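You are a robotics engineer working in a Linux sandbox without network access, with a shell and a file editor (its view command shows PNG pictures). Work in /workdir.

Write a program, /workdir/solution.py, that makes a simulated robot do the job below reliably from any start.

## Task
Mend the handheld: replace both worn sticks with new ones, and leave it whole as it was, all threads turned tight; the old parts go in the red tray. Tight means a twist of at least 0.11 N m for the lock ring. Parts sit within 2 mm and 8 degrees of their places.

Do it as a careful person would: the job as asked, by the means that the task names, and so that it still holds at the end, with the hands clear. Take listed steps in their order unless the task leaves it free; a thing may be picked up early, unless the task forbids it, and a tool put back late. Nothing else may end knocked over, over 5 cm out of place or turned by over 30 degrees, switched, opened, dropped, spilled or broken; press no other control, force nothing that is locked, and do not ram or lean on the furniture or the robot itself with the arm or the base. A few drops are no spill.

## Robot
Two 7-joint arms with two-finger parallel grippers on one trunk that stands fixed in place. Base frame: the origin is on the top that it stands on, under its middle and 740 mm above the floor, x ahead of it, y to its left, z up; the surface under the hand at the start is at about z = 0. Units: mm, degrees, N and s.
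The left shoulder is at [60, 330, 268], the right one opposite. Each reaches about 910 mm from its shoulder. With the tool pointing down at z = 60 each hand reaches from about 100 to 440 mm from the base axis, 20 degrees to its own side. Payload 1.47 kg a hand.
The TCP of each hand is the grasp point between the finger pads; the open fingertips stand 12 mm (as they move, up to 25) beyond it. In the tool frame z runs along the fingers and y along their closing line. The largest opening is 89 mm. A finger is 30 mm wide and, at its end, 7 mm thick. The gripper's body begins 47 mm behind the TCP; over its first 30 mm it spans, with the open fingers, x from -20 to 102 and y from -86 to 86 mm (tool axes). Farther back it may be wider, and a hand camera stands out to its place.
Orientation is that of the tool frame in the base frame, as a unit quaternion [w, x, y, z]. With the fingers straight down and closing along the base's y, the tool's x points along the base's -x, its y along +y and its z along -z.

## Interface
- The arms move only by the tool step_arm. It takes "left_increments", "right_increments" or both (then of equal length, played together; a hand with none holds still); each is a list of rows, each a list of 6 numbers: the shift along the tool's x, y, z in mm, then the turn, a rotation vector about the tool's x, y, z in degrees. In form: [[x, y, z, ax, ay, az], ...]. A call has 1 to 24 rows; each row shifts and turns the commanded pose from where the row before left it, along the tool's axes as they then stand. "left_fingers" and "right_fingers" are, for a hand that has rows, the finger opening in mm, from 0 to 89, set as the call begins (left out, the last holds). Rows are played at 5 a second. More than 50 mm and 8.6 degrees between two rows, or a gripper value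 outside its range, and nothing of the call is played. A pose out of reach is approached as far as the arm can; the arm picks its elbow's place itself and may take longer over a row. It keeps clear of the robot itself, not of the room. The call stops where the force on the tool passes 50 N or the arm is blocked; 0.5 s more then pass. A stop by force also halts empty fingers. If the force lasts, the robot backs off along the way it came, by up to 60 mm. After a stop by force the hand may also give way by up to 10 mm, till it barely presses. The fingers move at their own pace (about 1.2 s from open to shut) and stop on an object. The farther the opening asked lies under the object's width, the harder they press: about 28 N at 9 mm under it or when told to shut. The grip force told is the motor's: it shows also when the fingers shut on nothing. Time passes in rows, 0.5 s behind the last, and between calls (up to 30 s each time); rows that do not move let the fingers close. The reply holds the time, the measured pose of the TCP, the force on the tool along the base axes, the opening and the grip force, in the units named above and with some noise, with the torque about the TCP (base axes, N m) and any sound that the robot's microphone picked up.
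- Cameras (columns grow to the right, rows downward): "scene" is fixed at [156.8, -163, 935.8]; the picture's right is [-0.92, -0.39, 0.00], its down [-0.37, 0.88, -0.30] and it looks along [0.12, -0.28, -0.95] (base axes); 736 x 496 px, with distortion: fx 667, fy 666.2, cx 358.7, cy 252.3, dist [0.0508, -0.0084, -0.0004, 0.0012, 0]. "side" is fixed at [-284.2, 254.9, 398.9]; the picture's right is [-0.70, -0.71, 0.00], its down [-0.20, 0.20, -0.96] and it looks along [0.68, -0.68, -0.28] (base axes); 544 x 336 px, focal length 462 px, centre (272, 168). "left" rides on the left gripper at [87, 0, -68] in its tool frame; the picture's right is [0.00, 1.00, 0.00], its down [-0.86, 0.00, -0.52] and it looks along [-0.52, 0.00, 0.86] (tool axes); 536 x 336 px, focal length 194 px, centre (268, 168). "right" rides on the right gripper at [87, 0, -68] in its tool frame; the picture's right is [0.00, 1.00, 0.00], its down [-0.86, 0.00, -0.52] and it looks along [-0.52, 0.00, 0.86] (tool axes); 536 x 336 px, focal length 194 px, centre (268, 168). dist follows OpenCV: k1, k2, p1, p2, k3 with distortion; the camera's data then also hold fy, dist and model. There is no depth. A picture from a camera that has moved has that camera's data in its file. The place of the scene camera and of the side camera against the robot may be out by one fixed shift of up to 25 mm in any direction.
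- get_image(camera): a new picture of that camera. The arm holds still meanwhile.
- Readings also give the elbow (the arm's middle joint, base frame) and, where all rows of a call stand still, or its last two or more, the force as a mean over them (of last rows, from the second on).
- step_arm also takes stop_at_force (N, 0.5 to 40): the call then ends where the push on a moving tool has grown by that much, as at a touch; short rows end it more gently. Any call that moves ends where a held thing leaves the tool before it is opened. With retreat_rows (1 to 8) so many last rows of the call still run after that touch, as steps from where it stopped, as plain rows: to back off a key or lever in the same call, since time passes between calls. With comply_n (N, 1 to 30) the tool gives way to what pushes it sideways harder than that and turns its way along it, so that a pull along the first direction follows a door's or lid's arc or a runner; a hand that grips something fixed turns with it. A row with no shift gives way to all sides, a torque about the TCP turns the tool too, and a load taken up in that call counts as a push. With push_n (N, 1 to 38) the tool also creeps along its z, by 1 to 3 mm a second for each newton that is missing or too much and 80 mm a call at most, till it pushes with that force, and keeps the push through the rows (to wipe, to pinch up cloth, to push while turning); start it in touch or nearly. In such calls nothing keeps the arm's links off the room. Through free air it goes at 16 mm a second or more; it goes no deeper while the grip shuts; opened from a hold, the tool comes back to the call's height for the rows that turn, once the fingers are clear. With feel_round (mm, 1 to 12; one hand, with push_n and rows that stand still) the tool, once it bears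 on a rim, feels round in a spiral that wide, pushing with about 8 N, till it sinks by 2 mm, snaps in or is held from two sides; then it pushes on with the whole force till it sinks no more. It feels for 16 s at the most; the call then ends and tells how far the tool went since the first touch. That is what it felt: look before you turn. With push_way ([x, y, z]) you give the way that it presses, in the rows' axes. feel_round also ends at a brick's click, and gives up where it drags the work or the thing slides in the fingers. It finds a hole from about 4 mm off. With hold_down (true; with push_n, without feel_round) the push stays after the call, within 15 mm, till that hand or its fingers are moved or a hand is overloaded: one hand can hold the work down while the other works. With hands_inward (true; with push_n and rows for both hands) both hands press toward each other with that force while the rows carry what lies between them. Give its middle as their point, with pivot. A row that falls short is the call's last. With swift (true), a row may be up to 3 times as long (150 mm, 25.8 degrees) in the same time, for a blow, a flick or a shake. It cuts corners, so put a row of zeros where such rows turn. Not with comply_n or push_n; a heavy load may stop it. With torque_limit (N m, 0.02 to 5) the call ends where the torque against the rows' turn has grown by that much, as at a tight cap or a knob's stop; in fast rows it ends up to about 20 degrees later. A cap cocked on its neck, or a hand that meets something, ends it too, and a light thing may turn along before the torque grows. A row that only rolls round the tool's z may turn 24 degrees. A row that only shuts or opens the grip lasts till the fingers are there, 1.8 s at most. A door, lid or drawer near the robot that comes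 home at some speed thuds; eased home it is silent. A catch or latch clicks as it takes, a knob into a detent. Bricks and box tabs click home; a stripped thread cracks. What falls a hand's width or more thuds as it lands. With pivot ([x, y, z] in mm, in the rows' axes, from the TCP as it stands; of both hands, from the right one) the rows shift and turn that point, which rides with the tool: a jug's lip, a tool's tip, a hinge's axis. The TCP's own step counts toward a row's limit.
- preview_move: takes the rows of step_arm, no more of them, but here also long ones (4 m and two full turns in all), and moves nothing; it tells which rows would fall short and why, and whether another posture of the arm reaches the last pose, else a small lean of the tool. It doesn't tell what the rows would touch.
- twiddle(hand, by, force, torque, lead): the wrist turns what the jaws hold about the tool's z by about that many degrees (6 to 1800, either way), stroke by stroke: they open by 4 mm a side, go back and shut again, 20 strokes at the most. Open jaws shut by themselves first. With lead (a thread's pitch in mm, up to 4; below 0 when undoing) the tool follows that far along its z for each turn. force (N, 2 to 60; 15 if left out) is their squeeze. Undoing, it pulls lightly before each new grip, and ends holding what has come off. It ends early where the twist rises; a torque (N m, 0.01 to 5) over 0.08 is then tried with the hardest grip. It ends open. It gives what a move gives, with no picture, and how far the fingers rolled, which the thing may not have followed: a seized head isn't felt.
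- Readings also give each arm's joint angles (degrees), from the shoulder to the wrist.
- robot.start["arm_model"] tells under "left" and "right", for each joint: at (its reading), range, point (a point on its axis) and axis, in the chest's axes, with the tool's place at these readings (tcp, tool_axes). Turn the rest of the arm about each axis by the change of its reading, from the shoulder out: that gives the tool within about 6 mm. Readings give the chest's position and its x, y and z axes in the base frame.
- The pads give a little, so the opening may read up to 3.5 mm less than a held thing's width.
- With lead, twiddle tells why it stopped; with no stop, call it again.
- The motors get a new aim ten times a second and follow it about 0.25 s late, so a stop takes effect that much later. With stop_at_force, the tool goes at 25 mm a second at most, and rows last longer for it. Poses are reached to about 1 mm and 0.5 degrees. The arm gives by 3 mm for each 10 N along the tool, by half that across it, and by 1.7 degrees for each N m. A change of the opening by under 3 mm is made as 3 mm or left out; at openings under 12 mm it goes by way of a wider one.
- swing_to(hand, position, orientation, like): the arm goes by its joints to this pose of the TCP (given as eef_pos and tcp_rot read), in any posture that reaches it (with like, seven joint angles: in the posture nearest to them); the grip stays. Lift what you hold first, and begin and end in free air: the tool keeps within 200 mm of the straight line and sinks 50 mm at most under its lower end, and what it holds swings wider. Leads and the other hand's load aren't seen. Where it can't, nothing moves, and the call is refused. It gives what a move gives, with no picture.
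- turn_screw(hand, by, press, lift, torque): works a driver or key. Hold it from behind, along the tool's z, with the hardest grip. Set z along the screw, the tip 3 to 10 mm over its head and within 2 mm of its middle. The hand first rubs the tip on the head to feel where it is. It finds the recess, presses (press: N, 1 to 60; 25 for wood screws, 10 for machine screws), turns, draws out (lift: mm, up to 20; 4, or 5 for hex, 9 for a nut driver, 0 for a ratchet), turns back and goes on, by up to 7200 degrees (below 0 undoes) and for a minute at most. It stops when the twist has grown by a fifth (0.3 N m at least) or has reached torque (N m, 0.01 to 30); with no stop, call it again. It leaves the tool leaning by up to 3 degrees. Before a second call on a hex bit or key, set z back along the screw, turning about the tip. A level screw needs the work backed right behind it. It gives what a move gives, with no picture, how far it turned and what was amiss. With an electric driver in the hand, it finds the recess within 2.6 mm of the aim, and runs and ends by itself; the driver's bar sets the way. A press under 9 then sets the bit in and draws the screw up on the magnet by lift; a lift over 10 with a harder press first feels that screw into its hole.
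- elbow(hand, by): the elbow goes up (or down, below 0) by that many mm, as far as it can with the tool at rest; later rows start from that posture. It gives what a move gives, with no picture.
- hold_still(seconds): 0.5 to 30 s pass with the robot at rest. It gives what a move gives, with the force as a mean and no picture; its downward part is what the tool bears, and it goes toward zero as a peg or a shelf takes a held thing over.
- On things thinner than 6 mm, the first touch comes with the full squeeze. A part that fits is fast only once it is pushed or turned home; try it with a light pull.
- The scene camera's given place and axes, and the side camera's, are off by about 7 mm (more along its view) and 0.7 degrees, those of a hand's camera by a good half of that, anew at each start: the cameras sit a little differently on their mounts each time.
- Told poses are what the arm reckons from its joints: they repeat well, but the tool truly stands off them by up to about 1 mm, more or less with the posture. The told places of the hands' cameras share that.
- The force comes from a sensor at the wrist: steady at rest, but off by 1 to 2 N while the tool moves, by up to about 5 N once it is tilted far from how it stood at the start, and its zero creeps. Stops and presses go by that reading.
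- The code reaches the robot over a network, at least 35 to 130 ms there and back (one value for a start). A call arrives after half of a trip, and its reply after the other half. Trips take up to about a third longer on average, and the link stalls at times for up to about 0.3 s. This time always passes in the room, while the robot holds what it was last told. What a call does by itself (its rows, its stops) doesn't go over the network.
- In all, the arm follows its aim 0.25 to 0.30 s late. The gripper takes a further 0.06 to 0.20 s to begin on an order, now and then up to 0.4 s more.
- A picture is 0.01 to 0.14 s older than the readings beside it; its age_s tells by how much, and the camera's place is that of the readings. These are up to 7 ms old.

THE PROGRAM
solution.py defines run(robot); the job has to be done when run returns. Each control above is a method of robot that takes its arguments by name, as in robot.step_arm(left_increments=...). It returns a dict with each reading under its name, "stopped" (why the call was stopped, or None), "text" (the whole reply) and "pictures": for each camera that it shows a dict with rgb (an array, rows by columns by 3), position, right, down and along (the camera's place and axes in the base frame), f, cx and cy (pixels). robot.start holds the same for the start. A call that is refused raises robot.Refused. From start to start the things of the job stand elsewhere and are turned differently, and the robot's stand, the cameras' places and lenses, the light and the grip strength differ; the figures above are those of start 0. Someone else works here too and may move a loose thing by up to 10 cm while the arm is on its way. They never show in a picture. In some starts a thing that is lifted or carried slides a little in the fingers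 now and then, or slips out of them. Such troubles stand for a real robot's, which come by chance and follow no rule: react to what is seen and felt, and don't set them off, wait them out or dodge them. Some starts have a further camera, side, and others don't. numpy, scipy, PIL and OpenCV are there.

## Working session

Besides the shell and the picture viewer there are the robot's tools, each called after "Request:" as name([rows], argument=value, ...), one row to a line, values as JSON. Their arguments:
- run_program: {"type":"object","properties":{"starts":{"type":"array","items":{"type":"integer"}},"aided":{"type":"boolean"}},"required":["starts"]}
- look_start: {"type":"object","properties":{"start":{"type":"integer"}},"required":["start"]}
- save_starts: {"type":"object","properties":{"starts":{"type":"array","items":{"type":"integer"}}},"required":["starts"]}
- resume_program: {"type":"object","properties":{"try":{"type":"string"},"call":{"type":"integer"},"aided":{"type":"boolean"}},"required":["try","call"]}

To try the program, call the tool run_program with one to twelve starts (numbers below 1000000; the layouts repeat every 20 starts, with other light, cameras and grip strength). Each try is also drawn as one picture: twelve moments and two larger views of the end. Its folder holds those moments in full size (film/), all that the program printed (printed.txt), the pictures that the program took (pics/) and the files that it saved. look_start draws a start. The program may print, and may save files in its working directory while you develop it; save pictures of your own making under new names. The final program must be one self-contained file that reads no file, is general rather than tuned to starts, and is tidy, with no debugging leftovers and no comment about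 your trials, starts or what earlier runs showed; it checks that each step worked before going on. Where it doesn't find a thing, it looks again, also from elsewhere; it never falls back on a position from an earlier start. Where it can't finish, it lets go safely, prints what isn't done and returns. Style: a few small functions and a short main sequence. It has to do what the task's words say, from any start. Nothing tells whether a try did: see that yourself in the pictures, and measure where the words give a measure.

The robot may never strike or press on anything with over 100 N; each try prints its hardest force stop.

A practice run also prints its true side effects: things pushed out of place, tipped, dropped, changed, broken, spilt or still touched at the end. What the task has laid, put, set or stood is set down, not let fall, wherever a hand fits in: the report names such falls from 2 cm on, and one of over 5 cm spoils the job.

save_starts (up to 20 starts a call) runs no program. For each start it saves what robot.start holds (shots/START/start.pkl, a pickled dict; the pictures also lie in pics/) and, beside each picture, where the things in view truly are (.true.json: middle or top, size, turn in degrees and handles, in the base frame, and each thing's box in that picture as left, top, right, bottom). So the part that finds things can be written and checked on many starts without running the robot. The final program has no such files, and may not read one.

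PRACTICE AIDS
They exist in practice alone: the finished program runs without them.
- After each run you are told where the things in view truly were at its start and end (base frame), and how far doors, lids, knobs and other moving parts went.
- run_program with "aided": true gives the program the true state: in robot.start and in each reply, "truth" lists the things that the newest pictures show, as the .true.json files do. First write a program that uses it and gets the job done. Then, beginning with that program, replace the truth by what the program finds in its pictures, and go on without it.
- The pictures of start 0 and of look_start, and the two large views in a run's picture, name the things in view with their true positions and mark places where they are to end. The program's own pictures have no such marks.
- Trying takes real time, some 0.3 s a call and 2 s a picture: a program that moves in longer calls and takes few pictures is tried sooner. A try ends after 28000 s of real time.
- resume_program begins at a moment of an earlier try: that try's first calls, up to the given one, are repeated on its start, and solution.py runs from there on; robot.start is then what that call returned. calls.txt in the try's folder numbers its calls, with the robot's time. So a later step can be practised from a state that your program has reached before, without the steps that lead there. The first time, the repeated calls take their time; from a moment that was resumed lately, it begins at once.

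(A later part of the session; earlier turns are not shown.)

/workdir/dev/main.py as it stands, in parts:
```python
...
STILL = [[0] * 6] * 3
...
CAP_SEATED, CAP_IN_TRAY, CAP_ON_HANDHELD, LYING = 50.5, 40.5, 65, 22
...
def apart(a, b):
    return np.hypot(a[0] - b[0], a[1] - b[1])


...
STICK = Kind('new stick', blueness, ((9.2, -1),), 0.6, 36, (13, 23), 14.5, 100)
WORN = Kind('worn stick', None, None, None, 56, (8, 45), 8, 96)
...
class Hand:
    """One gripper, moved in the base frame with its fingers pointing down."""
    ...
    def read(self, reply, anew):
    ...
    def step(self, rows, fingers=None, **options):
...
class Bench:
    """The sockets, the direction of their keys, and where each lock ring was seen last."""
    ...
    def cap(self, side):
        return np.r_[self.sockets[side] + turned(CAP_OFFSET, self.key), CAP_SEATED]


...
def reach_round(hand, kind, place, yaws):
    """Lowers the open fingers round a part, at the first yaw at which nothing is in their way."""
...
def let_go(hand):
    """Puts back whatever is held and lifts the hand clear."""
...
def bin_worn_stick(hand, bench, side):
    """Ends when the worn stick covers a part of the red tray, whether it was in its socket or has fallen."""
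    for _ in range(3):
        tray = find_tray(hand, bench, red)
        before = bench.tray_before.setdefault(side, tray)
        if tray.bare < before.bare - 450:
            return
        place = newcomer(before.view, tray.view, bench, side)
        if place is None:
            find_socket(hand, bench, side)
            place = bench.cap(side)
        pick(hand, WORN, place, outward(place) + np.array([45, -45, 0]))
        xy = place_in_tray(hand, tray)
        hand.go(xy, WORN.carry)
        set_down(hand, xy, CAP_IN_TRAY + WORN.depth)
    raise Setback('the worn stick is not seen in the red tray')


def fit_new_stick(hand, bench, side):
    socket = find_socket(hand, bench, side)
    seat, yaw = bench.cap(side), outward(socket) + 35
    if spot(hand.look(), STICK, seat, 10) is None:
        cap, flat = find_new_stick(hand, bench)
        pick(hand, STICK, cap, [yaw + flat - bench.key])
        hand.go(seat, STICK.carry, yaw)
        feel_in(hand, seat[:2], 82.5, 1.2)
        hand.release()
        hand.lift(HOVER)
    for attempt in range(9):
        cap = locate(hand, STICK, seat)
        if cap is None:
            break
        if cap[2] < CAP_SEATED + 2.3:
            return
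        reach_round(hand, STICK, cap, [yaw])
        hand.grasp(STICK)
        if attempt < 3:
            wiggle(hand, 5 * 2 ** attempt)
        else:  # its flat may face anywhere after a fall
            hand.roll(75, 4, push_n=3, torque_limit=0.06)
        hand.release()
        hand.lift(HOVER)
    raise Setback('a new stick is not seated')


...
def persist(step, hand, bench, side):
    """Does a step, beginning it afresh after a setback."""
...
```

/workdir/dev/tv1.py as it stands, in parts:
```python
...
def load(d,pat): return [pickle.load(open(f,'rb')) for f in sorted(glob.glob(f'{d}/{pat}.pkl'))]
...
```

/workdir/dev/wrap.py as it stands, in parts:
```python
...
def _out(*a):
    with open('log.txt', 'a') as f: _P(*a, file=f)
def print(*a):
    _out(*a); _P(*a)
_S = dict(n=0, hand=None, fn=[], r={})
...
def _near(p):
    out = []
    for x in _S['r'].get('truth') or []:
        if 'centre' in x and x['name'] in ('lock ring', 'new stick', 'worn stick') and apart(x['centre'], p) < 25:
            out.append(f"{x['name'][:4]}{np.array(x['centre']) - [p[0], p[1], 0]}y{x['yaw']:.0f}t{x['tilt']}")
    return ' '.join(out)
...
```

```bash
cd /workdir; for s in 303 304 305 309; do echo "=== $s"; sed -n '/DROPPED new/,$p' runs/040_start$s/log.txt | grep -vE "find_tray|^fit_|fit_new_stick RAISED|locate sock" | cut -c1-190 | head -22; done
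```

```text
=== 303
DROPPED new stick [ 386.1 -322.3   99.4]
 305.7 #043 let_go  -> None | p=[ 290.3 -388.2  100. ] yaw=-159 w=18.0 fz=0.5 tq=-0.01 | 
 318.8 #049 ..locate new  -> [ 381.6 -331.    35.8] | p=[ 384.1 -328.2   85.4] yaw=-225 w=36.0 fz=0.3 tq=0.0 | new [ 0.4 -1.  18. ]y-34t0
 318.8 #049 .find_new_stick  -> (array([ 381.6, -331. ,   35.8]), np.float64(-5.710594177246094)) | p=[ 384.1 -328.2   85.4] yaw=-225 w=36.0 fz=0.3 tq=0.0 | new [-2.1 -3.8 18. ]y-34t0
 324.1 #049 ..touch  -> 50.4 | p=[ 381.2 -331.4   50.4] yaw=-165 w=36.0 fz=0.3 tq=-0.01 | new [ 0.8 -0.6 18. ]y-34t0
 327.2 #049 .pick new  -> None | p=[ 381.2 -330.7  100.7] yaw=-165 w=17.5 fz=0.1 tq=-0.01 | new [ 0.8 -1.3 68. ]y-34t0
 331.1 #049 .touch  -> 81.8 | p=[ 290.7 -388.5   81.8] yaw=-159 w=17.5 fz=0.2 tq=-0.01 | new [ 1.3 -1.5 50. ]y-28t0
 333.3 #049 .touch  -> 82.6 | p=[ 292.8 -388.    82.6] yaw=-159 w=17.5 fz=0.8 tq=-0.01 | new [ 1.2 -1.  50. ]y-28t1
 335.9 #049 .touch  -> 82.4 | p=[ 292.  -386.7   82.4] yaw=-159 w=17.5 fz=0.6 tq=-0.01 | new [ 2.  -1.3 50. ]y-28t0
 338.2 #049 .touch  -> 82.3 | p=[ 290.1 -387.8   82.3] yaw=-159 w=17.5 fz=0.8 tq=-0.01 | new [ 0.9 -1.2 50. ]y-28t0
 340.4 #049 .touch  -> 82.4 | p=[ 290.4 -386.8   82.4] yaw=-159 w=17.5 fz=1.1 tq=-0.02 | new [ 0.6 -1.2 50. ]y-28t0
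 343.6 #049 .touch  -> 70.2 | p=[ 290.2 -389.    70.2] yaw=-159 w=17.5 fz=1.2 tq=-0.01 | new [ 1.8 -1.  38. ]y-28t0
 349.8 #051 .locate new  -> [ 284.  -389.    51.1] | p=[ 283.7 -389.5   84.8] yaw=-239 w=35.3 fz=0.2 tq=-0.01 | new [ 4. -1. 35.]y-31t14
 349.8 #051 fit_new_stick  -> None | p=[ 283.7 -389.5   84.8] yaw=-239 w=35.3 fz=0.2 tq=-0.01 | new [ 4.3 -0.5 35. ]y-31t14
 359.8 #055 ..locate lock -> [ 269.3 -133.5   10. ] | p=[ 268.  -133.8   86.2] yaw=-182 w=56.4 fz=0.2 tq=-0.01 | lock[-0.3  0.5  6. ]y-91t0
 359.8 #055 .take_off_ring  -> [ 269.3 -133.5   10. ] | p=[ 268.  -133.8   86.2] yaw=-182 w=56.4 fz=0.2 tq=-0.01 | lock[1.  0.8 6. ]y-91t0
 365.0 #055 ..touch  -> 28.4 | p=[ 268.1 -133.7   28.4] yaw=-137 w=56.4 fz=0.2 tq=-0.01 | lock[0.9 0.7 6. ]y-91t0
 368.2 #055 .pick lock -> None | p=[ 268.  -133.7   87. ] yaw=-137 w=42.5 fz=0.1 tq=-0.02 | lock[ 1.   1.7 64. ]y-91t0
 373.2 #055 .touch  -> 58.7 | p=[ 291.2 -221.5   58.7] yaw=-110 w=42.5 fz=1.0 tq=-0.01 | new [-1.2  0.5 32. ]y-90t0 lock[ 0.8  1.5 36. ]y-65t0
 446.3 #055 .screw_on  -> 723.5902151516468 | p=[ 292.3 -221.2   55.7] yaw=-113 w=42.5 fz=0.6 tq=0.42 | new [-1.3  0.2 32. ]y-90t0 lock[ 0.7  0.2 33. ]y-67t0
twists -200:-0.03 -200:-0.03 -200:-0.03 -200:-0.02 -200:-0.03 -200:-0.02 -200:0.01 -187:-0.08S -97:-0.01 -98:0.13 -100:0.11 -101:0.14 -103:0.13 -104:0.15 -106:0.17 -107:0.18 -109:0.16 -110:0
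 452.7 #057 .locate lock -> [ 292.6 -221.2   38.1] | p=[ 292.3 -221.4   85. ] yaw=-200 w=55.7 fz=0.7 tq=-0.02 | new [-1.6  0.2 32. ]y-90t0 lock[ 0.4  0.2 33. ]y-67t0
=== 304
DROPPED new stick [ 389.6 -164.3   82.6]
 268.1 #033 .pick RAISED Setback('the new stick is not in the fingers') | p=[ 389.7 -164.3   99.4] yaw=-74 w=0.0 fz=0.0 tq=0.01 | 
 270.2 #033 let_go  -> None | p=[ 389.8 -164.3   99.6] yaw=-74 w=17.9 fz=-0.1 tq=0.01 | 
 283.2 #039 ..locate new  -> [ 369.2 -114.3   39.9] | p=[ 369.2 -114.3   84.2] yaw=-100 w=35.9 fz=-0.1 tq=0.0 | new [-0.2 -0.7 22. ]y-68t0
 283.2 #039 .find_new_stick  -> (array([ 369.2, -114.3,   39.9]), np.float64(22.61986541748047)) | p=[ 369.2 -114.3   84.2] yaw=-100 w=35.9 fz=-0.1 tq=0.0 | new [-0.2 -0.7 22. ]y-68t0
 288.0 #039 ..touch  -> 53.6 | p=[ 368.9 -114.4   53.6] yaw=-74 w=35.9 fz=0.1 tq=0.02 | new [ 0.1 -0.6 22. ]y-68t0
 291.1 #039 .pick new  -> None | p=[ 369.9 -114.7   99.8] yaw=-74 w=17.6 fz=-0.1 tq=0.01 | new [-0.9 -1.3 68. ]y-68t1
 296.4 #039 .touch  -> 67.8 | p=[ 241.7 -120.6   67.8] yaw=-96 w=17.6 fz=0.1 tq=0.01 | new [-0.7 -0.4 37. ]y-90t1
 302.8 #041 .locate new  -> [ 241.6 -121.    49.9] | p=[ 241.7 -120.4   86.2] yaw=-176 w=35.1 fz=0.0 tq=0.02 | new [-1.6 -1.  32. ]y-88t0
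 302.8 #041 fit_new_stick  -> None | p=[ 241.7 -120.4   86.2] yaw=-176 w=35.1 fz=0.0 tq=0.02 | new [-1.7 -1.6 32. ]y-88t0
 316.6 #047 ..locate new  -> [ 345.4 -179.2   13.8] | p=[ 363.6 -184.9   85.2] yaw=-107 w=36.3 fz=0.2 tq=0.02 | new [12.6  4.2 13. ]y-72t103
 321.2 #049 ..locate new  -> None | p=[ 396.6 -267.8   85.7] yaw=-214 w=36.3 fz=-0.1 tq=0.02 | worn[-10.6 -17.2  22. ]y-111t0
 330.0 #052 ..locate new  -> None | p=[ 349.7 -157.    85.2] yaw=-194 w=36.3 fz=-0.1 tq=0.02 | new [  8.3 -18.   13. ]y-72t103
 331.8 #053 ..locate new  -> None | p=[ 380.7 -269.    85.6] yaw=-214 w=36.3 fz=-0.1 tq=0.01 | worn[  5.3 -16.   22. ]y-111t0
 341.0 #056 ..locate new  -> None | p=[ 349.7 -161.9   85.7] yaw=-196 w=36.3 fz=-0.1 tq=0.02 | new [  8.3 -13.1  13. ]y-72t103
 342.8 #057 ..locate new  -> None | p=[ 334.9 -298.4   85.5] yaw=-218 w=36.3 fz=0.0 tq=0.02 | worn[ 4.1 -5.6 22. ]y-159t0
 356.8 #060 ..locate new  -> [ 346.4 -178.6   14.4] | p=[ 348.5 -166.2   86.1] yaw=-196 w=36.3 fz=-0.1 tq=0.01 | new [11.6  3.6 13. ]y-72t103
 358.6 #061 ..locate new  -> None | p=[ 335.  -299.2   85. ] yaw=-219 w=36.3 fz=0.1 tq=0.02 | worn[ 4.  -4.8 22. ]y-159t0
 358.6 #061 .find_new_stick RAISED Setback('no standing new stick was found') | p=[ 335.  -299.2   85. ] yaw=-219 w=36.3 fz=0.1 tq=0.02 | worn[ 4.  -4.8 22. ]y-159t0
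 360.9 #061 let_go  -> None | p=[ 335.1 -299.2   85. ] yaw=-219 w=54.2 fz=0.0 tq=0.02 | worn[ 3.9 -4.8 22. ]y-159t0
 374.1 #067 ..locate new  -> [ 345.4 -179.3   13.3] | p=[ 363.1 -184.4   85.5] yaw=-108 w=36.3 fz=0.0 tq=0.02 | new [12.6  4.3 13. ]y-72t103
 378.7 #069 ..locate new  -> None | p=[ 397.5 -267.    85.7] yaw=-214 w=36.3 fz=0.0 tq=0.01 | worn[-11.5 -18.   22. ]y-111t0
=== 305
DROPPED new stick [ 373.9 -203.6  100.2]
 298.3 #043 let_go  -> None | p=[ 291.3 -336.3   99.6] yaw=-147 w=18.0 fz=0.5 tq=0.01 | 
 310.7 #049 ..locate new  -> [ 362.7 -288.2   14.8] | p=[ 376.4 -295.8   84.7] yaw=-126 w=36.0 fz=0.2 tq=0.0 | new [-3.7 10.2 11. ]y42t101
 318.4 #052 ..locate new  -> None | p=[ 423.7 -316.8   85.4] yaw=-223 w=36.0 fz=0.4 tq=0.0 | worn[-10.7 -16.2  22. ]y-107t0
 320.1 #053 ..locate new  -> None | p=[ 354.9 -243.7   84.8] yaw=-209 w=36.0 fz=0.5 tq=0.0 | 
 328.8 #056 ..locate new  -> [ 369.2 -274.9   39.7] | p=[ 369.2 -274.9   85.6] yaw=-216 w=36.0 fz=0.4 tq=0.0 | new [-10.2  -3.1  11. ]y42t101
 328.8 #056 .find_new_stick  -> (array([ 369.2, -274.9,   39.7]), np.float64(-0.08369551674043407)) | p=[ 369.2 -274.9   85.6] yaw=-216 w=36.0 fz=0.4 tq=0.0 | new [-10.2  -3.1  11. ]y42t101
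 334.3 #056 ..touch  -> 54.0 | p=[ 369.2 -275.1   54. ] yaw=-147 w=36.0 fz=0.3 tq=0.0 | new [-10.2  -2.9  11. ]y42t101
 335.5 #056 .pick RAISED Setback('the new stick is not in the fingers') | p=[ 369.2 -275.    53.9] yaw=-147 w=5.9 fz=0.4 tq=0.0 | new [-10.2  -3.   11. ]y42t101
 337.7 #056 let_go  -> None | p=[ 368.7 -274.8   84.9] yaw=-147 w=23.9 fz=0.2 tq=0.01 | new [-9.7 -2.2 11. ]y41t101
 350.5 #062 ..locate new  -> [ 362.8 -287.2   15.5] | p=[ 377.  -294.6   85.1] yaw=-126 w=36.0 fz=0.4 tq=0.0 | new [-3.8 10.2 11. ]y41t101
 358.0 #065 ..locate new  -> None | p=[ 423.4 -317.2   85.1] yaw=-223 w=36.0 fz=0.4 tq=0.01 | worn[-10.4 -15.8  22. ]y-107t0
 359.5 #066 ..locate new  -> None | p=[ 355.  -243.    85.1] yaw=-209 w=36.0 fz=0.3 tq=0.01 | 
 361.2 #067 ..locate new  -> None | p=[ 406.4 -366.2   84.8] yaw=-231 w=36.0 fz=0.3 tq=0.0 | worn[  4.6 -16.8  22. ]y-143t0
 370.4 #070 ..locate new  -> [ 369.  -274.1   39.3] | p=[ 370.  -273.4   85.3] yaw=-215 w=36.0 fz=0.2 tq=0.0 | new [-10.   -2.9  11. ]y41t101
 370.4 #070 .find_new_stick  -> (array([ 369. , -274.1,   39.3]), np.float64(-0.08369551674043407)) | p=[ 370.  -273.4   85.3] yaw=-215 w=36.0 fz=0.2 tq=0.0 | new [-11.   -3.6  11. ]y41t101
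 375.8 #070 ..touch  -> 54.1 | p=[ 368.8 -274.    54.1] yaw=-147 w=36.0 fz=0.4 tq=0.0 | new [-9.8 -3.  11. ]y41t101
 377.0 #070 .pick RAISED Setback('the new stick is not in the fingers') | p=[ 368.8 -274.1   54. ] yaw=-147 w=5.9 fz=0.5 tq=0.0 | new [-9.8 -2.9 11. ]y41t101
 379.2 #070 let_go  -> None | p=[ 368.7 -274.1   85.1] yaw=-147 w=23.9 fz=0.2 tq=0.0 | new [-9.7 -2.9 11. ]y41t101
 391.9 #076 ..locate new  -> [ 361.8 -286.9   14.3] | p=[ 376.5 -295.7   85. ] yaw=-126 w=36.0 fz=0.4 tq=0.0 | new [-2.8  9.9 11. ]y41t101
 399.6 #079 ..locate new  -> None | p=[ 423.1 -318.2   85.3] yaw=-223 w=36.0 fz=0.2 tq=-0.01 | worn[-10.1 -14.8  22. ]y-107t0
 401.0 #080 ..locate new  -> None | p=[ 355.2 -241.8   85. ] yaw=-208 w=36.0 fz=0.0 tq=-0.01 | 
=== 309
DROPPED new stick [ 362.7 -240.    99.8]
 303.7 #041 let_go  -> None | p=[ 293.2 -338.6   99.8] yaw=-147 w=18.1 fz=0.1 tq=0.0 | 
 316.3 #047 ..locate new  -> [ 341.8 -240.2   34.3] | p=[ 349.8 -244.3   85.2] yaw=-117 w=35.9 fz=-0.1 tq=0.01 | new [ 4.2  1.2 22. ]y-96t34
 316.3 #047 .find_new_stick  -> (array([ 341.8, -240.2,   34.3]), np.float64(0.0)) | p=[ 349.8 -244.3   85.2] yaw=-117 w=35.9 fz=-0.1 tq=0.01 | new [-3.8  5.3 22. ]y-96t34
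 321.1 #047 ..touch  -> 51.3 | p=[ 342.  -240.6   51.3] yaw=-147 w=35.9 fz=0.6 tq=0.01 | new [ 4.   1.6 22. ]y-96t34
 324.2 #047 .pick new  -> None | p=[ 341.5 -240.6  100.1] yaw=-147 w=18.1 fz=-0.1 tq=0.0 | new [ 3.5  1.6 70. ]y-92t33
 328.2 #047 .touch  -> 80.1 | p=[ 291.8 -338.4   80.1] yaw=-147 w=18.1 fz=0.7 tq=0.0 | new [ 4.2  1.4 50. ]y-92t33
 330.3 #047 .touch  -> 80.9 | p=[ 293.8 -338.1   80.9] yaw=-147 w=18.1 fz=0.8 tq=0.0 | new [ 3.2  2.1 51. ]y-92t33
 332.7 #047 .touch  -> 80.6 | p=[ 293.2 -337.3   80.6] yaw=-147 w=18.1 fz=0.9 tq=0.01 | new [ 3.8  1.3 50. ]y-92t33
 335.0 #047 .touch  -> 80.4 | p=[ 291.4 -337.7   80.4] yaw=-147 w=18.1 fz=0.7 tq=0.01 | new [ 3.6  1.7 50. ]y-92t33
 337.3 #047 .touch  -> 79.8 | p=[ 291.1 -338.8   79.8] yaw=-147 w=18.1 fz=1.1 tq=0.0 | new [ 2.9  1.8 50. ]y-91t33
 339.6 #047 .touch  -> 79.4 | p=[ 290.8 -339.4   79.4] yaw=-147 w=18.1 fz=0.2 tq=0.0 | new [ 3.2  1.4 49. ]y-91t33
 341.7 #047 .touch  -> 80.8 | p=[ 293.2 -339.    80.8] yaw=-147 w=18.1 fz=0.7 tq=0.01 | new [ 3.8  2.  51. ]y-91t33
 344.0 #047 .touch  -> 81.1 | p=[ 294.3 -338.5   81.1] yaw=-147 w=18.1 fz=0.7 tq=0.01 | new [ 3.7  1.5 51. ]y-91t33
 346.3 #047 .touch  -> 81.3 | p=[ 294.8 -337.9   81.3] yaw=-147 w=18.1 fz=0.7 tq=0.01 | new [ 3.2  1.9 51. ]y-91t33
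 348.5 #047 .touch  -> 81.1 | p=[ 292.9 -336.2   81.1] yaw=-147 w=17.6 fz=0.7 tq=0.01 | new [ 4.1  1.2 51. ]y-91t33
 350.8 #047 .touch  -> 80.7 | p=[ 292.1 -336.5   80.7] yaw=-147 w=17.6 fz=0.7 tq=0.01 | new [ 2.9  1.5 51. ]y-91t33
 353.0 #047 .touch  -> 80.6 | p=[ 291.5 -336.2   80.6] yaw=-147 w=17.6 fz=0.9 tq=0.01 | new [ 3.5  2.2 51. ]y-91t33
 355.4 #047 .touch  -> 80.3 | p=[ 289.9 -337.4   80.3] yaw=-147 w=17.6 fz=0.6 tq=0.0 | new [ 3.1  1.4 50. ]y-91t33
 357.6 #047 .touch  -> 79.1 | p=[ 289.6 -339.1   79.1] yaw=-147 w=17.6 fz=0.5 tq=0.01 | new [ 3.4  2.1 49. ]y-91t33
 359.9 #047 .touch  -> 79.2 | p=[ 290.1 -339.3   79.2] yaw=-147 w=17.6 fz=0.4 tq=0.0 | new [ 3.9  2.3 49. ]y-91t33
 362.2 #047 .touch  -> 79.3 | p=[ 290.8 -339.7   79.3] yaw=-147 w=17.6 fz=0.4 tq=0.01 | new [ 3.2  1.7 49. ]y-91t33
```

```bash
cd /workdir; ls -d runs/*_start{10,216,222,245}; for d in runs/*_start{10,216,222,245}; do echo "== $d"; cat $d/printed.txt $d/log.txt 2>/dev/null | grep -nE "left the tool|not in the fingers|slip|lost" | cut -c1-200 | head -4; done; ls runs/040_start305/*.pkl | sed -n 44,58p | tr '\n' ' '; cat dev/show.py
```

```text
runs/020_start10
runs/023_start216
runs/025_start216
runs/026_start216
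runs/027_start216
runs/029_start10
runs/029_start216
runs/029_start222
runs/031_start222
runs/032_start222
runs/032_start245
runs/033_start222
runs/034_start222
== runs/020_start10
4:STOP stopped in row 4 (right hand): the held thing left the tool; the commanded pose is now the measured one t=78.2 p=[ 242.6 -221.3   88.2] yaw=-104 fz=-0.2 tq=0.0 w=29.9 [('lock', [-0.6, 0.3, -52.
15:STOP stopped in row 4 (right hand): the held thing left the tool; the commanded pose is now the measured one t=144.7 p=[ 297.7 -314.    98.4] yaw=-140 fz=0.0 tq=0.0 w=5.4 [] []
== runs/029_start10
== runs/023_start216
7:  77.5 #008 ..!! stopped in row 1 (right hand): the held thing left the tool; the commanded pose is now the measured one [] | p=[ 296.5 -166.3   87.3] yaw=-100 w=29.6 fz=0.5 tq=0.0 | lock[-3.5 -4.7 
8:  77.5 #008 .parking_spot RAISED Setback('the lock ring is not in the fingers') | p=[ 296.5 -166.3   87.3] yaw=-100 w=29.6 fz=0.5 tq=0.0 | lock[-3.5 -4.7 36. ]y-82t0 worn[-5.5 -5.7 32. ]y-90t0
9:  77.5 #008 take_off_ring RAISED Setback('the lock ring is not in the fingers') | p=[ 296.5 -166.3   87.3] yaw=-100 w=29.6 fz=0.5 tq=0.0 | lock[-3.5 -4.7 36. ]y-82t0 worn[-5.5 -5.7 32. ]y-90t0
10:take_off_ring: the lock ring is not in the fingers
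== runs/025_start216
== runs/026_start216
== runs/027_start216
== runs/029_start216
== runs/029_start222
15: 141.4 #013 ..!! stopped in row 4 (right hand): the held thing left the tool; the commanded pose is now the measured one [] | p=[ 243.8 -290.2   86.5] yaw=-92 w=29.4 fz=0.2 tq=0.01 | lock[-0.8 -1.8
16: 141.4 #013 .unscrew RAISED Setback('the lock ring is not in the fingers') | p=[ 243.8 -290.2   86.5] yaw=-92 w=29.4 fz=0.2 tq=0.01 | lock[-0.8 -1.8 37. ]y-49t6 worn[-2.8  1.2 32. ]y-90t0
17: 141.4 #013 take_off_ring RAISED Setback('the lock ring is not in the fingers') | p=[ 243.8 -290.2   86.5] yaw=-92 w=29.4 fz=0.2 tq=0.01 | lock[-0.8 -1.8 37. ]y-49t6 worn[-2.8  1.2 32. ]y-90t0
18:take_off_ring: the lock ring is not in the fingers
== runs/031_start222
== runs/032_start222
2:bin_worn_stick: the worn stick is not in the fingers
3:bin_worn_stick: the worn stick is not in the fingers
4:bin_worn_stick: the worn stick is not in the fingers
5:bin_worn_stick: the worn stick is not in the fingers
== runs/033_start222
== runs/034_start222
== runs/032_start245
1:take_off_ring: the lock ring is not in the fingers
17: 152.2 #013 ..!! stopped in row 5 (right hand): the held thing left the tool; the commanded pose is now the measured one [] | p=[ 291.8 -338.    87.4] yaw=-137 w=30.1 fz=0.2 tq=0.0 | lock[ 0.2 -1. 
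18: 152.2 #013 .unscrew RAISED Setback('the lock ring is not in the fingers') | p=[ 291.8 -338.    87.4] yaw=-137 w=30.1 fz=0.2 tq=0.0 | lock[ 0.2 -1.  36. ]y-62t0 worn[-1.8 -1.  32. ]y-90t0
19: 152.2 #013 take_off_ring RAISED Setback('the lock ring is not in the fingers') | p=[ 291.8 -338.    87.4] yaw=-137 w=30.1 fz=0.2 tq=0.0 | lock[ 0.2 -1.  36. ]y-62t0 worn[-1.8 -1.  32. ]y-90t0
runs/040_start305/044_locate.pkl runs/040_start305/045_locate.pkl runs/040_start305/046_fit_new_stick.pkl runs/040_start305/047_find_new_stick.pkl runs/040_start305/048_locate.pkl runs/040_start305/049_locate.pkl runs/040_start305/050_find_new_stick.pkl runs/040_start305/051_locate.pkl runs/040_start305/052_locate.pkl runs/040_start305/053_locate.pkl runs/040_start305/054_find_new_stick.pkl runs/040_start305/055_locate.pkl runs/040_start305/056_locate.pkl runs/040_start305/057_locate.pkl runs/040_start305/058_locate.pkl import sys,glob,pickle,numpy as np,cv2,argparse
sys.path.insert(0,'dev'); from mont import mont
ap=argparse.ArgumentParser();ap.add_argument('files',nargs='+');ap.add_argument('-o',default='/workdir/v/a.png');ap.add_argument('-c',type=int,default=3);ap.add_argument('-s',type=float,default=1);ap.add_argument('--crop',type=int,nargs=4)
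a=ap.parse_args(); ims=[]
for f in a.files:
    im=np.ascontiguousarray(pickle.load(open(f,'rb'))['pic']['rgb'][...,::-1])
    if a.crop: im=im[a.crop[1]:a.crop[3],a.crop[0]:a.crop[2]]
    im=cv2.resize(im,None,fx=a.s,fy=a.s,interpolation=cv2.INTER_CUBIC)
    cv2.putText(im,f.split('start')[-1][:-4],(3,14),0,0.45,(0,255,255),1); ims.append(im)
mont(ims,a.o,a.c,1)
```

```bash
cd /workdir; cut -c1-260 runs/020_start10/printed.txt | sed -n 1,22p; python3 dev/show.py runs/040_start305/{047_find_new_stick,048_locate,049_locate}.pkl runs/040_start303/{048,049,051}_locate.pkl runs/040_start309/{046,047}_locate.pkl runs/040_start304/039_locate.pkl -c 3 -s 2.4 --crop 168 130 368 290
```

```text
work     t=14.7 p=[ 290.6 -277.6  201. ] yaw=-1 fz=0.1 tq=0.01 w=58.1 [] []
down     t=40.5 p=[ 242.7 -221.6   54.5] yaw=-194 fz=0.2 tq=0.0 w=54.7 [('lock', [-0.7, 0.6, -21.5], -90.0, 0), ('worn', [-2.7, 0.6, -22.5], -90.0, 0)] []
pull7 -0.4 t=76.8 p=[ 242.3 -221.3   61.9] yaw=-104 fz=-0.2 tq=0.0 w=42.5 [('lock', [-0.3, 0.3, -22.9], -89.0, 0), ('worn', [-1.3, 0.3, -29.9], -90.0, 0)] []
STOP stopped in row 4 (right hand): the held thing left the tool; the commanded pose is now the measured one t=78.2 p=[ 242.6 -221.3   88.2] yaw=-104 fz=-0.2 tq=0.0 w=29.9 [('lock', [-0.6, 0.3, -52.2], -90.0, 0), ('worn', [-2.6, 0.3, -56.2], -90.0, 0)] []
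off      t=78.2 p=[ 242.6 -221.3   88.2] yaw=-104 fz=-0.2 tq=0.0 w=29.9 [('lock', [-0.6, 0.3, -52.2], -90.0, 0), ('worn', [-2.6, 0.3, -56.2], -90.0, 0)] []
carried  t=79.7 p=[ 221.3 -132.2   85.8] yaw=-129 fz=-0.2 tq=0.01 w=29.9 [] []
parked   t=83.3 p=[ 221.7 -133.    25.3] yaw=-129 fz=0.5 tq=0.01 w=29.9 [] []
down     t=92.2 p=[ 243.5 -389.    53.4] yaw=-243 fz=0.3 tq=0.0 w=56.1 [('lock', [-0.5, 0.0, -20.4], -90.0, 0), ('worn', [-2.5, 0.0, -21.4], -90.0, 0)] []
pull7 -0.2 t=128.0 p=[ 242.9 -389.1   61.8] yaw=-153 fz=0.0 tq=0.0 w=43.5 [('lock', [0.1, 0.1, -22.8], -88.0, 0), ('worn', [-1.9, 0.1, -29.8], -90.0, 0)] []
off      t=129.3 p=[ 243.5 -389.4   87.8] yaw=-153 fz=-0.2 tq=0.0 w=43.5 [('lock', [-0.5, -0.6, -22.8], -88.0, 0), ('worn', [-2.5, 0.4, -55.8], -90.0, 0)] []
carried  t=132.0 p=[ 284.2 -132.5   87.6] yaw=-139 fz=-0.2 tq=0.01 w=43.5 [('lock', [-0.2, 0.5, -22.6], -73.0, 0)] []
parked   t=135.6 p=[ 284.4 -132.7   28.2] yaw=-139 fz=-0.2 tq=0.0 w=43.5 [('lock', [-0.4, -0.3, -22.2], -73.0, 0)] []
worn     t=141.7 p=[ 241.4 -220.6   66.7] yaw=-114 fz=5.6 tq=-0.01 w=18.0 [('lock', [0.6, -0.4, -30.7], -89.0, 0), ('worn', [-1.4, -0.4, -34.7], -90.0, 0)] []
out      t=143.3 p=[ 241.5 -220.1   98.4] yaw=-114 fz=-2.2 tq=-0.02 w=18.0 [('lock', [0.5, 0.1, -44.4], -89.0, 5), ('worn', [-1.5, -0.9, -34.4], -90.0, 0)] []
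STOP stopped in row 4 (right hand): the held thing left the tool; the commanded pose is now the measured one t=144.7 p=[ 297.7 -314.    98.4] yaw=-140 fz=0.0 tq=0.0 w=5.4 [] []
carried  t=144.7 p=[ 297.7 -314.    98.4] yaw=-140 fz=0.0 tq=0.0 w=5.4 [] []
in tray  t=149.2 p=[ 362.8 -403.7   48.4] yaw=-140 fz=0.0 tq=0.0 w=5.4 [] []
worn     t=155.9 p=[ 238.7 -390.4   65.4] yaw=-163 fz=0.5 tq=0.01 w=17.7 [('worn', [-0.7, -0.6, -26.4], -111.0, 6)] []
out      t=157.5 p=[ 238.8 -390.2   98.4] yaw=-163 fz=0.0 tq=0.0 w=17.7 [('worn', [-1.8, 0.2, -26.4], -111.0, 6)] []
carried  t=159.1 p=[ 344.1 -390.7   98.2] yaw=-161 fz=0.1 tq=0.0 w=17.7 [('worn', [-1.1, -0.3, -26.2], -109.0, 6)] []
in tray  t=163.6 p=[ 405.1 -377.8   49.9] yaw=-161 fz=0.8 tq=0.0 w=17.7 [('worn', [-1.1, -0.2, -26.9], -109.0, 6)] []
new      t=175.1 p=[ 384.9 -161.2   54.5] yaw=-114 fz=0.2 tq=0.0 w=18.0 [('new ', [-1.9, -0.8, -31.5], -90.0, 1)] []
```

View /workdir/v/a.png

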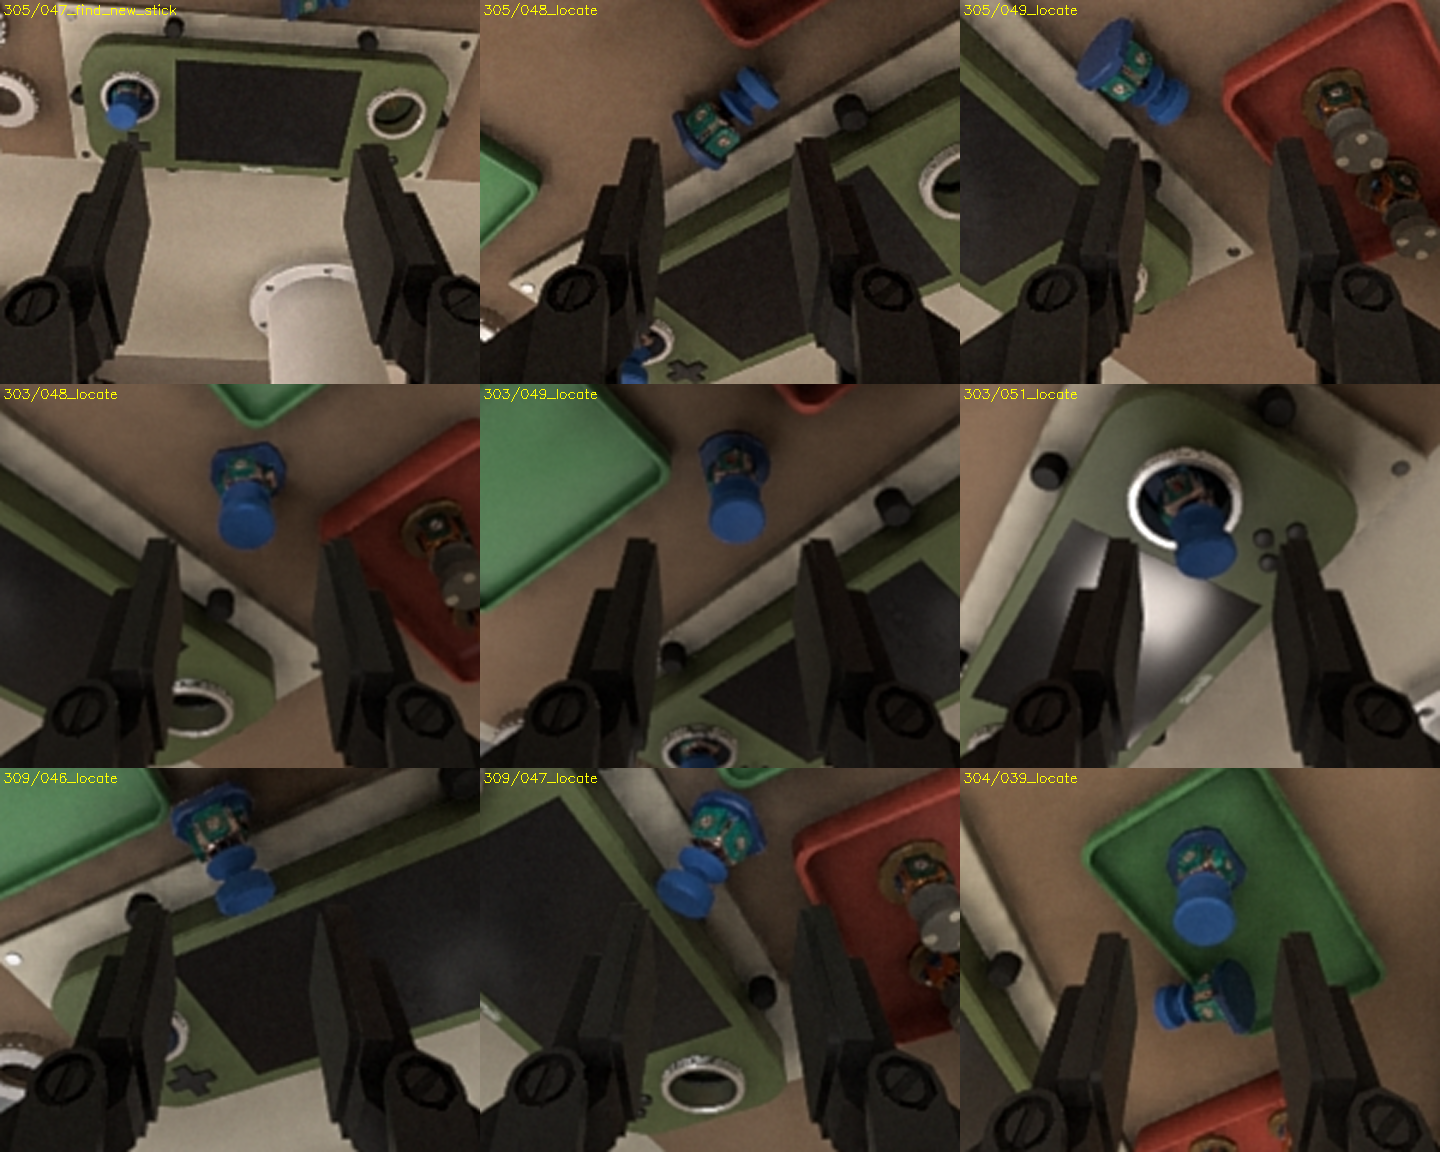

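```bash
cd /workdir; python3 - <<'E'
p='dev/main.py'; s=open(p).read()
def rep(a,b):
    global s
    assert s.count(a)==1,(s.count(a),a); s=s.replace(a,b)
rep("""        if cap[2] < CAP_SEATED + 2.3:
            return
        reach_round(hand, STICK, cap, [yaw])
""","""        if cap[2] < CAP_SEATED + 2.3 and apart(cap, seat) < 3:
            return
        reach_round(hand, STICK, np.r_[seat[:2], cap[2]], [yaw])
""")
open(p,'w').write(s)
E
grep -E "survey|bin_worn_stick  ->|locate sock" runs/040_start306/log.txt | cut -c1-200; awk '$2>215 && $2<250' runs/040_start306/calls.txt | tr '\n' ';'
python3 - <<'E'
import glob,re,numpy as np
# how far seated caps were seen from the seat in earlier full runs
out=[]
for f in sorted(glob.glob('/workdir/runs/03[25]_*/log.txt')+glob.glob('/workdir/runs/040_*/log.txt')):
    sock=None; L=open(f).read().split('\n')
    for a,b in zip(L,L[1:]):
        m=re.search(r'locate sock -> \[([^\]]+)\]',a)
        if m: sock=np.array(m[1].split(),float)
        m=re.search(r'locate new  -> \[([^\]]+)\]',a)
        if m and 'fit_new_stick  -> None' in b:
            c=np.array(m[1].split(),float); out.append((np.hypot(*(c[:2]-sock[:2]-[-0.5,1.3])),c[2]))
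out=np.array(out); print(len(out),np.sort(out[:,0])[-8:].round(1),np.sort(out[:,1])[[0,1,-3,-2,-1]])
E
```

```text
  28.7 #006 survey  -> ([array([ 292. , -120.9]), array([ 292.2, -289.3])], np.float64(0.053222913430730046), array([-0.6,  0.7, -5.1, -0. , -0. ,  0.6])) | p=[ 291.7 -120.8   84.7] yaw=-138 w=56.0 fz
 180.5 #019 .locate sock -> [ 292.6 -120.4   31.9] | p=[ 293.6 -120.9   84.7] yaw=-93 w=55.6 fz=0.4 tq=-0.01 | worn[-2.6 -0.6 32. ]y-90t0
 215.1 #023 .locate sock -> [ 292.3 -120.9   30.9] | p=[ 293.  -120.7   84.8] yaw=-93 w=56.0 fz=0.2 tq=0.0 | worn[-8.3  0.9 51. ]y-90t10
 234.9 #025 bin_worn_stick  -> None | p=[ 362.3 -184.6  199.6] yaw=-175 w=56.3 fz=-0.2 tq=0.0 | 
 242.0 #028 .locate sock -> [ 291.4 -288.5   31.9] | p=[ 291.8 -288.5   84.6] yaw=-125 w=56.3 fz=0.0 tq=-0.01 | worn[-2.4  0.5 32. ]y-90t0
 260.4 #030 bin_worn_stick  -> None | p=[ 362.6 -185.5  200.5] yaw=-175 w=56.3 fz=-0.1 tq=0.0 | 
 265.5 #032 .locate sock -> [ 292.4 -120.7   32.1] | p=[ 293.  -120.9   85.6] yaw=-93 w=56.3 fz=-0.2 tq=0.0 | 
 293.4 #038 .locate sock -> [ 292.5 -120.6   32.2] | p=[ 292.8 -120.7   86. ] yaw=-183 w=56.0 fz=0.5 tq=0.0 | 
 325.1 #046 .locate sock -> [ 291.4 -288.7   31.7] | p=[ 292.  -288.3   84.1] yaw=-125 w=56.3 fz=0.0 tq=0.0 | 
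 358.1 #054 .locate sock -> [ 292.8 -120.8   32.4] | p=[ 292.7 -120.5   85.2] yaw=-93 w=56.3 fz=-0.1 tq=-0.01 | new [-2.8  0.8 32. ]y-90t0
 462.2 #060 .locate sock -> [ 291.5 -288.9   31.9] | p=[ 291.9 -288.9   85. ] yaw=-125 w=55.6 fz=0.1 tq=0.0 | new [-2.5  0.9 32. ]y-90t0
133 215.1 s step_arm;134 215.2 s get_image;135 216.0 s step_arm;136 216.9 s step_arm;137 219.3 s step_arm;138 221.0 s step_arm;139 222.5 s step_arm;140 224.7 s step_arm;141 224.8 s get_image;142 225.9 s step_arm;143 226.7 s step_arm;144 229.5 s step_arm;145 230.7 s step_arm;146 231.8 s step_arm;147 232.8 s step_arm;148 234.9 s step_arm;149 235.0 s get_image;150 235.8 s step_arm;151 236.7 s step_arm;152 236.8 s get_image;153 238.8 s step_arm;154 238.9 s get_image;155 242.0 s step_arm;156 242.1 s get_image;157 242.9 s step_arm;158 243.8 s step_arm;159 246.0 s step_arm;160 247.9 s step_arm;161 249.3 s step_arm;57 [0.7 0.7 0.8 0.8 0.8 0.9 0.9 7.2] [48.7 49.2 50.7 50.8 51.1]
```

```bash
cd /workdir; awk '$2>258 && $2<262' runs/040_start306/calls.txt; cat > dev/exp9.py <<'E'

_fns = find_new_stick
_offs = [60, -70]
def find_new_stick(hand, bench):
    cap, flat = _fns(hand, bench)
    return cap, flat + (_offs.pop(0) if _offs else 0)
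def run(robot):
    hand = Hand(robot, 'right')
    hand.mount[:] = [-0.6, 0.7, -5.1, 0, 0, 0.6]
    bench = Bench([np.r_[s, 38] for s in ((292.3, -120.8), (291.5, -288.6))])
    _S['r'] = dict(robot.start)
    try:
        for side in (0, 1): persist(fit_new_stick, hand, bench, side)
    except Setback as e:
        print('gave up', e)
    let_go(hand)
E
cat dev/main.py dev/wrap.py dev/exp9.py > solution.py
```

```text
169 258.8 s step_arm
170 260.4 s step_arm
171 260.5 s get_image
```

Request:
resume_program(try="040_start306", call=170, aided=true)

```text
start 306: the program ran to its end; ended at 580 s after 207 calls; force stops 0; side effects: none; picture: runs/041_start306/film.png
truly, at the start (base frame, mm): new stick middle [430.0, -103.0, 22.0], turned -80.0 degrees; new stick middle [439.0, -156.0, 22.0], turned -80.0 degrees; lock ring middle [292.0, -121.0, 33.0], turned -90.0 degrees; lock ring middle [292.0, -289.0, 33.0], turned -90.0 degrees; worn stick middle [290.0, -121.0, 32.0], turned -90.0 degrees; worn stick middle [290.0, -289.0, 32.0], turned -90.0 degrees; red tray top [411.0, -324.0, 4.0], turned 104.0 degrees; drift logger middle [488.0, 152.0, 33.0], turned -90.0 degrees; blue plug middle [370.0, 46.0, 6.0], turned -180.0 degrees; green tray middle [436.0, -129.0, 6.0], turned -80.0 degrees; red plug middle [327.0, 46.0, 6.0], turned -180.0 degrees; handheld middle [280.0, -205.0, 20.0], turned -90.0 degrees; leaflet middle [606.0, -251.0, 133.0], turned -90.0 degrees; red tray middle [411.0, -324.0, 9.0], turned 104.0 degrees; yellow plug middle [284.0, 46.0, 6.0], turned -180.0 degrees; wiring chart middle [636.0, 235.0, 133.0], turned -90.0 degrees
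truly, at the end (base frame, mm): new stick middle [291.0, -121.0, 32.0], turned -90.0 degrees; new stick middle [291.0, -289.0, 32.0], turned -93.0 degrees; lock ring middle [270.0, -31.0, 6.0], turned -90.0 degrees; lock ring middle [334.0, -18.0, 6.0], turned -64.0 degrees; worn stick middle [414.0, -350.0, 22.0], turned -146.0 degrees; worn stick middle [403.0, -302.0, 22.0], turned -115.0 degrees; red tray top [411.0, -324.0, 4.0], turned 104.0 degrees; handheld middle [281.0, -205.0, 20.0], turned -90.0 degrees; red tray middle [411.0, -324.0, 9.0], turned 104.0 degrees; green tray middle [436.0, -129.0, 6.0], turned -80.0 degrees; leaflet middle [606.0, -251.0, 133.0], turned -90.0 degrees; yellow plug middle [284.0, 46.0, 6.0], turned -180.0 degrees; red plug middle [327.0, 46.0, 6.0], turned -180.0 degrees; green plug middle [241.0, 46.0, 6.0], turned -180.0 degrees; blue plug middle [370.0, 46.0, 6.0], turned -180.0 degrees; stick jig middle [488.0, 318.0, 45.0], turned -90.0 degrees
```

```bash
cd /workdir; grep -E "locate new|RAISED|find_new" runs/041_start306/log.txt | cut -c1-160 | sed 's/| p=.*tq=[-0-9.]* //'; grep -c touch runs/041_start306/log.txt
```

```text
 274.7 #006 ..locate new  -> [ 430.8 -101.6   40.3] | new [-0.8 -1.4 22. ]y-80t0
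 274.7 #006 .find_new_stick  -> (array([ 430.8, -101.6,   40.3]), np.float64(10.007980346679688)) | ne
 298.0 #008 .locate new  -> [ 286.6 -120.1   51.9] | new [ 1.4  1.1 35. ]y-151t14
 317.3 #010 .locate new  -> [ 287.2 -120.4   52.1] | new [ 1.8  0.4 35. ]y-148t14
 336.4 #012 .locate new  -> [ 287.2 -120.5   51.8] | new [ 1.8  0.5 35. ]y-151t14
 355.5 #014 .locate new  -> [ 286.4 -120.6   51.3] | new [ 1.6  1.6 35. ]y-149t14
 375.7 #016 .locate new  -> [ 285.2 -120.3   51.6] | new [ 3.8  1.3 35. ]y134t14
 394.9 #018 .locate new  -> [ 284.6 -121.9   51.9] | new [ 5.4  0.9 35. ]y62t14
 413.4 #020 .locate new  -> [ 284.6 -120.8   51.3] | new [ 3.4 -1.2 35. ]y-18t14
 430.0 #022 .locate new  -> [ 291.3 -119.7   49.8] | new [-1.3 -1.3 32. ]y-90t0
 443.3 #028 ..locate new  -> [ 440.2 -154.2   40.4] | new [-1.2 -1.8 22. ]y-80t0
 443.3 #028 .find_new_stick  -> (array([ 440.2, -154.2,   40.4]), np.float64(9.950627326965332)) | ne
 499.1 #030 .locate new  -> [ 284.2 -287.9   51.5] | new [ 3.8 -1.1 35. ]y-27t14
 518.5 #032 .locate new  -> [ 285.1 -288.5   51.1] | new [ 3.9 -1.5 35. ]y-24t14
 537.5 #034 .locate new  -> [ 285.3 -289.    51.4] | new [ 3.7 -2.  35. ]y-24t14
 556.6 #036 .locate new  -> [ 284.8 -289.3   50.9] | new [ 4.2 -1.7 35. ]y-23t14
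 577.3 #038 .locate new  -> [ 292.5 -288.1   51. ] | new [-1.5 -0.9 32. ]y-93t0
31
```

```bash
cd /workdir; grep -c "wiggle" runs/0[2-4]*/log.txt | grep -v ":0"; for f in $(grep -l wiggle runs/0[23]*/log.txt | head -5); do echo $f; grep -B3 -A2 wiggle $f | cut -c1-170 | head -8; done
```

```text
runs/035_start252/log.txt:1
runs/041_start306/log.txt:6
runs/035_start252/log.txt
 281.8 #040 .touch  -> 69.6 | p=[ 241.6 -286.5   69.6] yaw=-132 w=17.6 fz=1.0 tq=0.01 | 
 288.1 #042 .locate new  -> [ 241.  -287.5   54.4] | p=[ 239.1 -290.4   85.6] yaw=-212 w=35.1 fz=0.1 tq=-0.01 | 
 294.0 #042 .touch  -> 69.2 | p=[ 240.6 -287.7   69.2] yaw=-132 w=35.1 fz=0.4 tq=0.0 | 
 300.9 #042 .wiggle  -> None | p=[ 240.4 -287.6   67.6] yaw=-132 w=17.6 fz=3.2 tq=0.14 | 
 307.3 #044 .locate new  -> [ 240.5 -287.    49.8] | p=[ 241.3 -286.7   84.9] yaw=-212 w=35.1 fz=0.4 tq=-0.01 | 
 307.3 #044 fit_new_stick  -> None | p=[ 241.3 -286.7   84.9] yaw=-212 w=35.1 fz=0.4 tq=-0.01 | 
```

```bash
cd /workdir; sed -i 's/pick(hand, WORN, place, outward(place) + np.array(\[45, -45, 0\]))/pick(hand, WORN, place, outward(place) + np.array([45, -45, 0, -90, 22, -22, 67, -67]))/' dev/main.py; grep -n "pick(hand, WORN" dev/main.py
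cat > dev/exp10.py <<'E'

# deliberate drops just after lifting
_go, _persist = Hand.go, persist
_armed = []
def persist(step, hand, bench, side):
    _armed[:] = {'bin_worn_stick': [WORN], 'fit_new_stick': [STICK]}.get(step.__name__, [])
    return _persist(step, hand, bench, side)
def go(self, xy, z, yaw=None, **k):
    if self.side == 'right' and self.load in _armed and apart(xy, self.aim) < 3 and z > self.aim[2] + 15:
        _armed.clear()
        _go(self, xy, self.aim[2] + 32, yaw, **k)
        self.robot.step_arm(right_increments=STILL[:2], right_fingers=self.width + 12)
        _S['r'] = self.robot.step_arm(right_increments=STILL[:1], right_fingers=0)
        _out('DROPPED', self.load.name, self.place, _near(self.place))
    return _go(self, xy, z, yaw, **k)
Hand.go = go
fit_ring = lambda *a: None
E
cat dev/main.py dev/wrap.py dev/exp10.py > solution.py
```

```text
663:        pick(hand, WORN, place, outward(place) + np.array([45, -45, 0, -90, 22, -22, 67, -67]))
```

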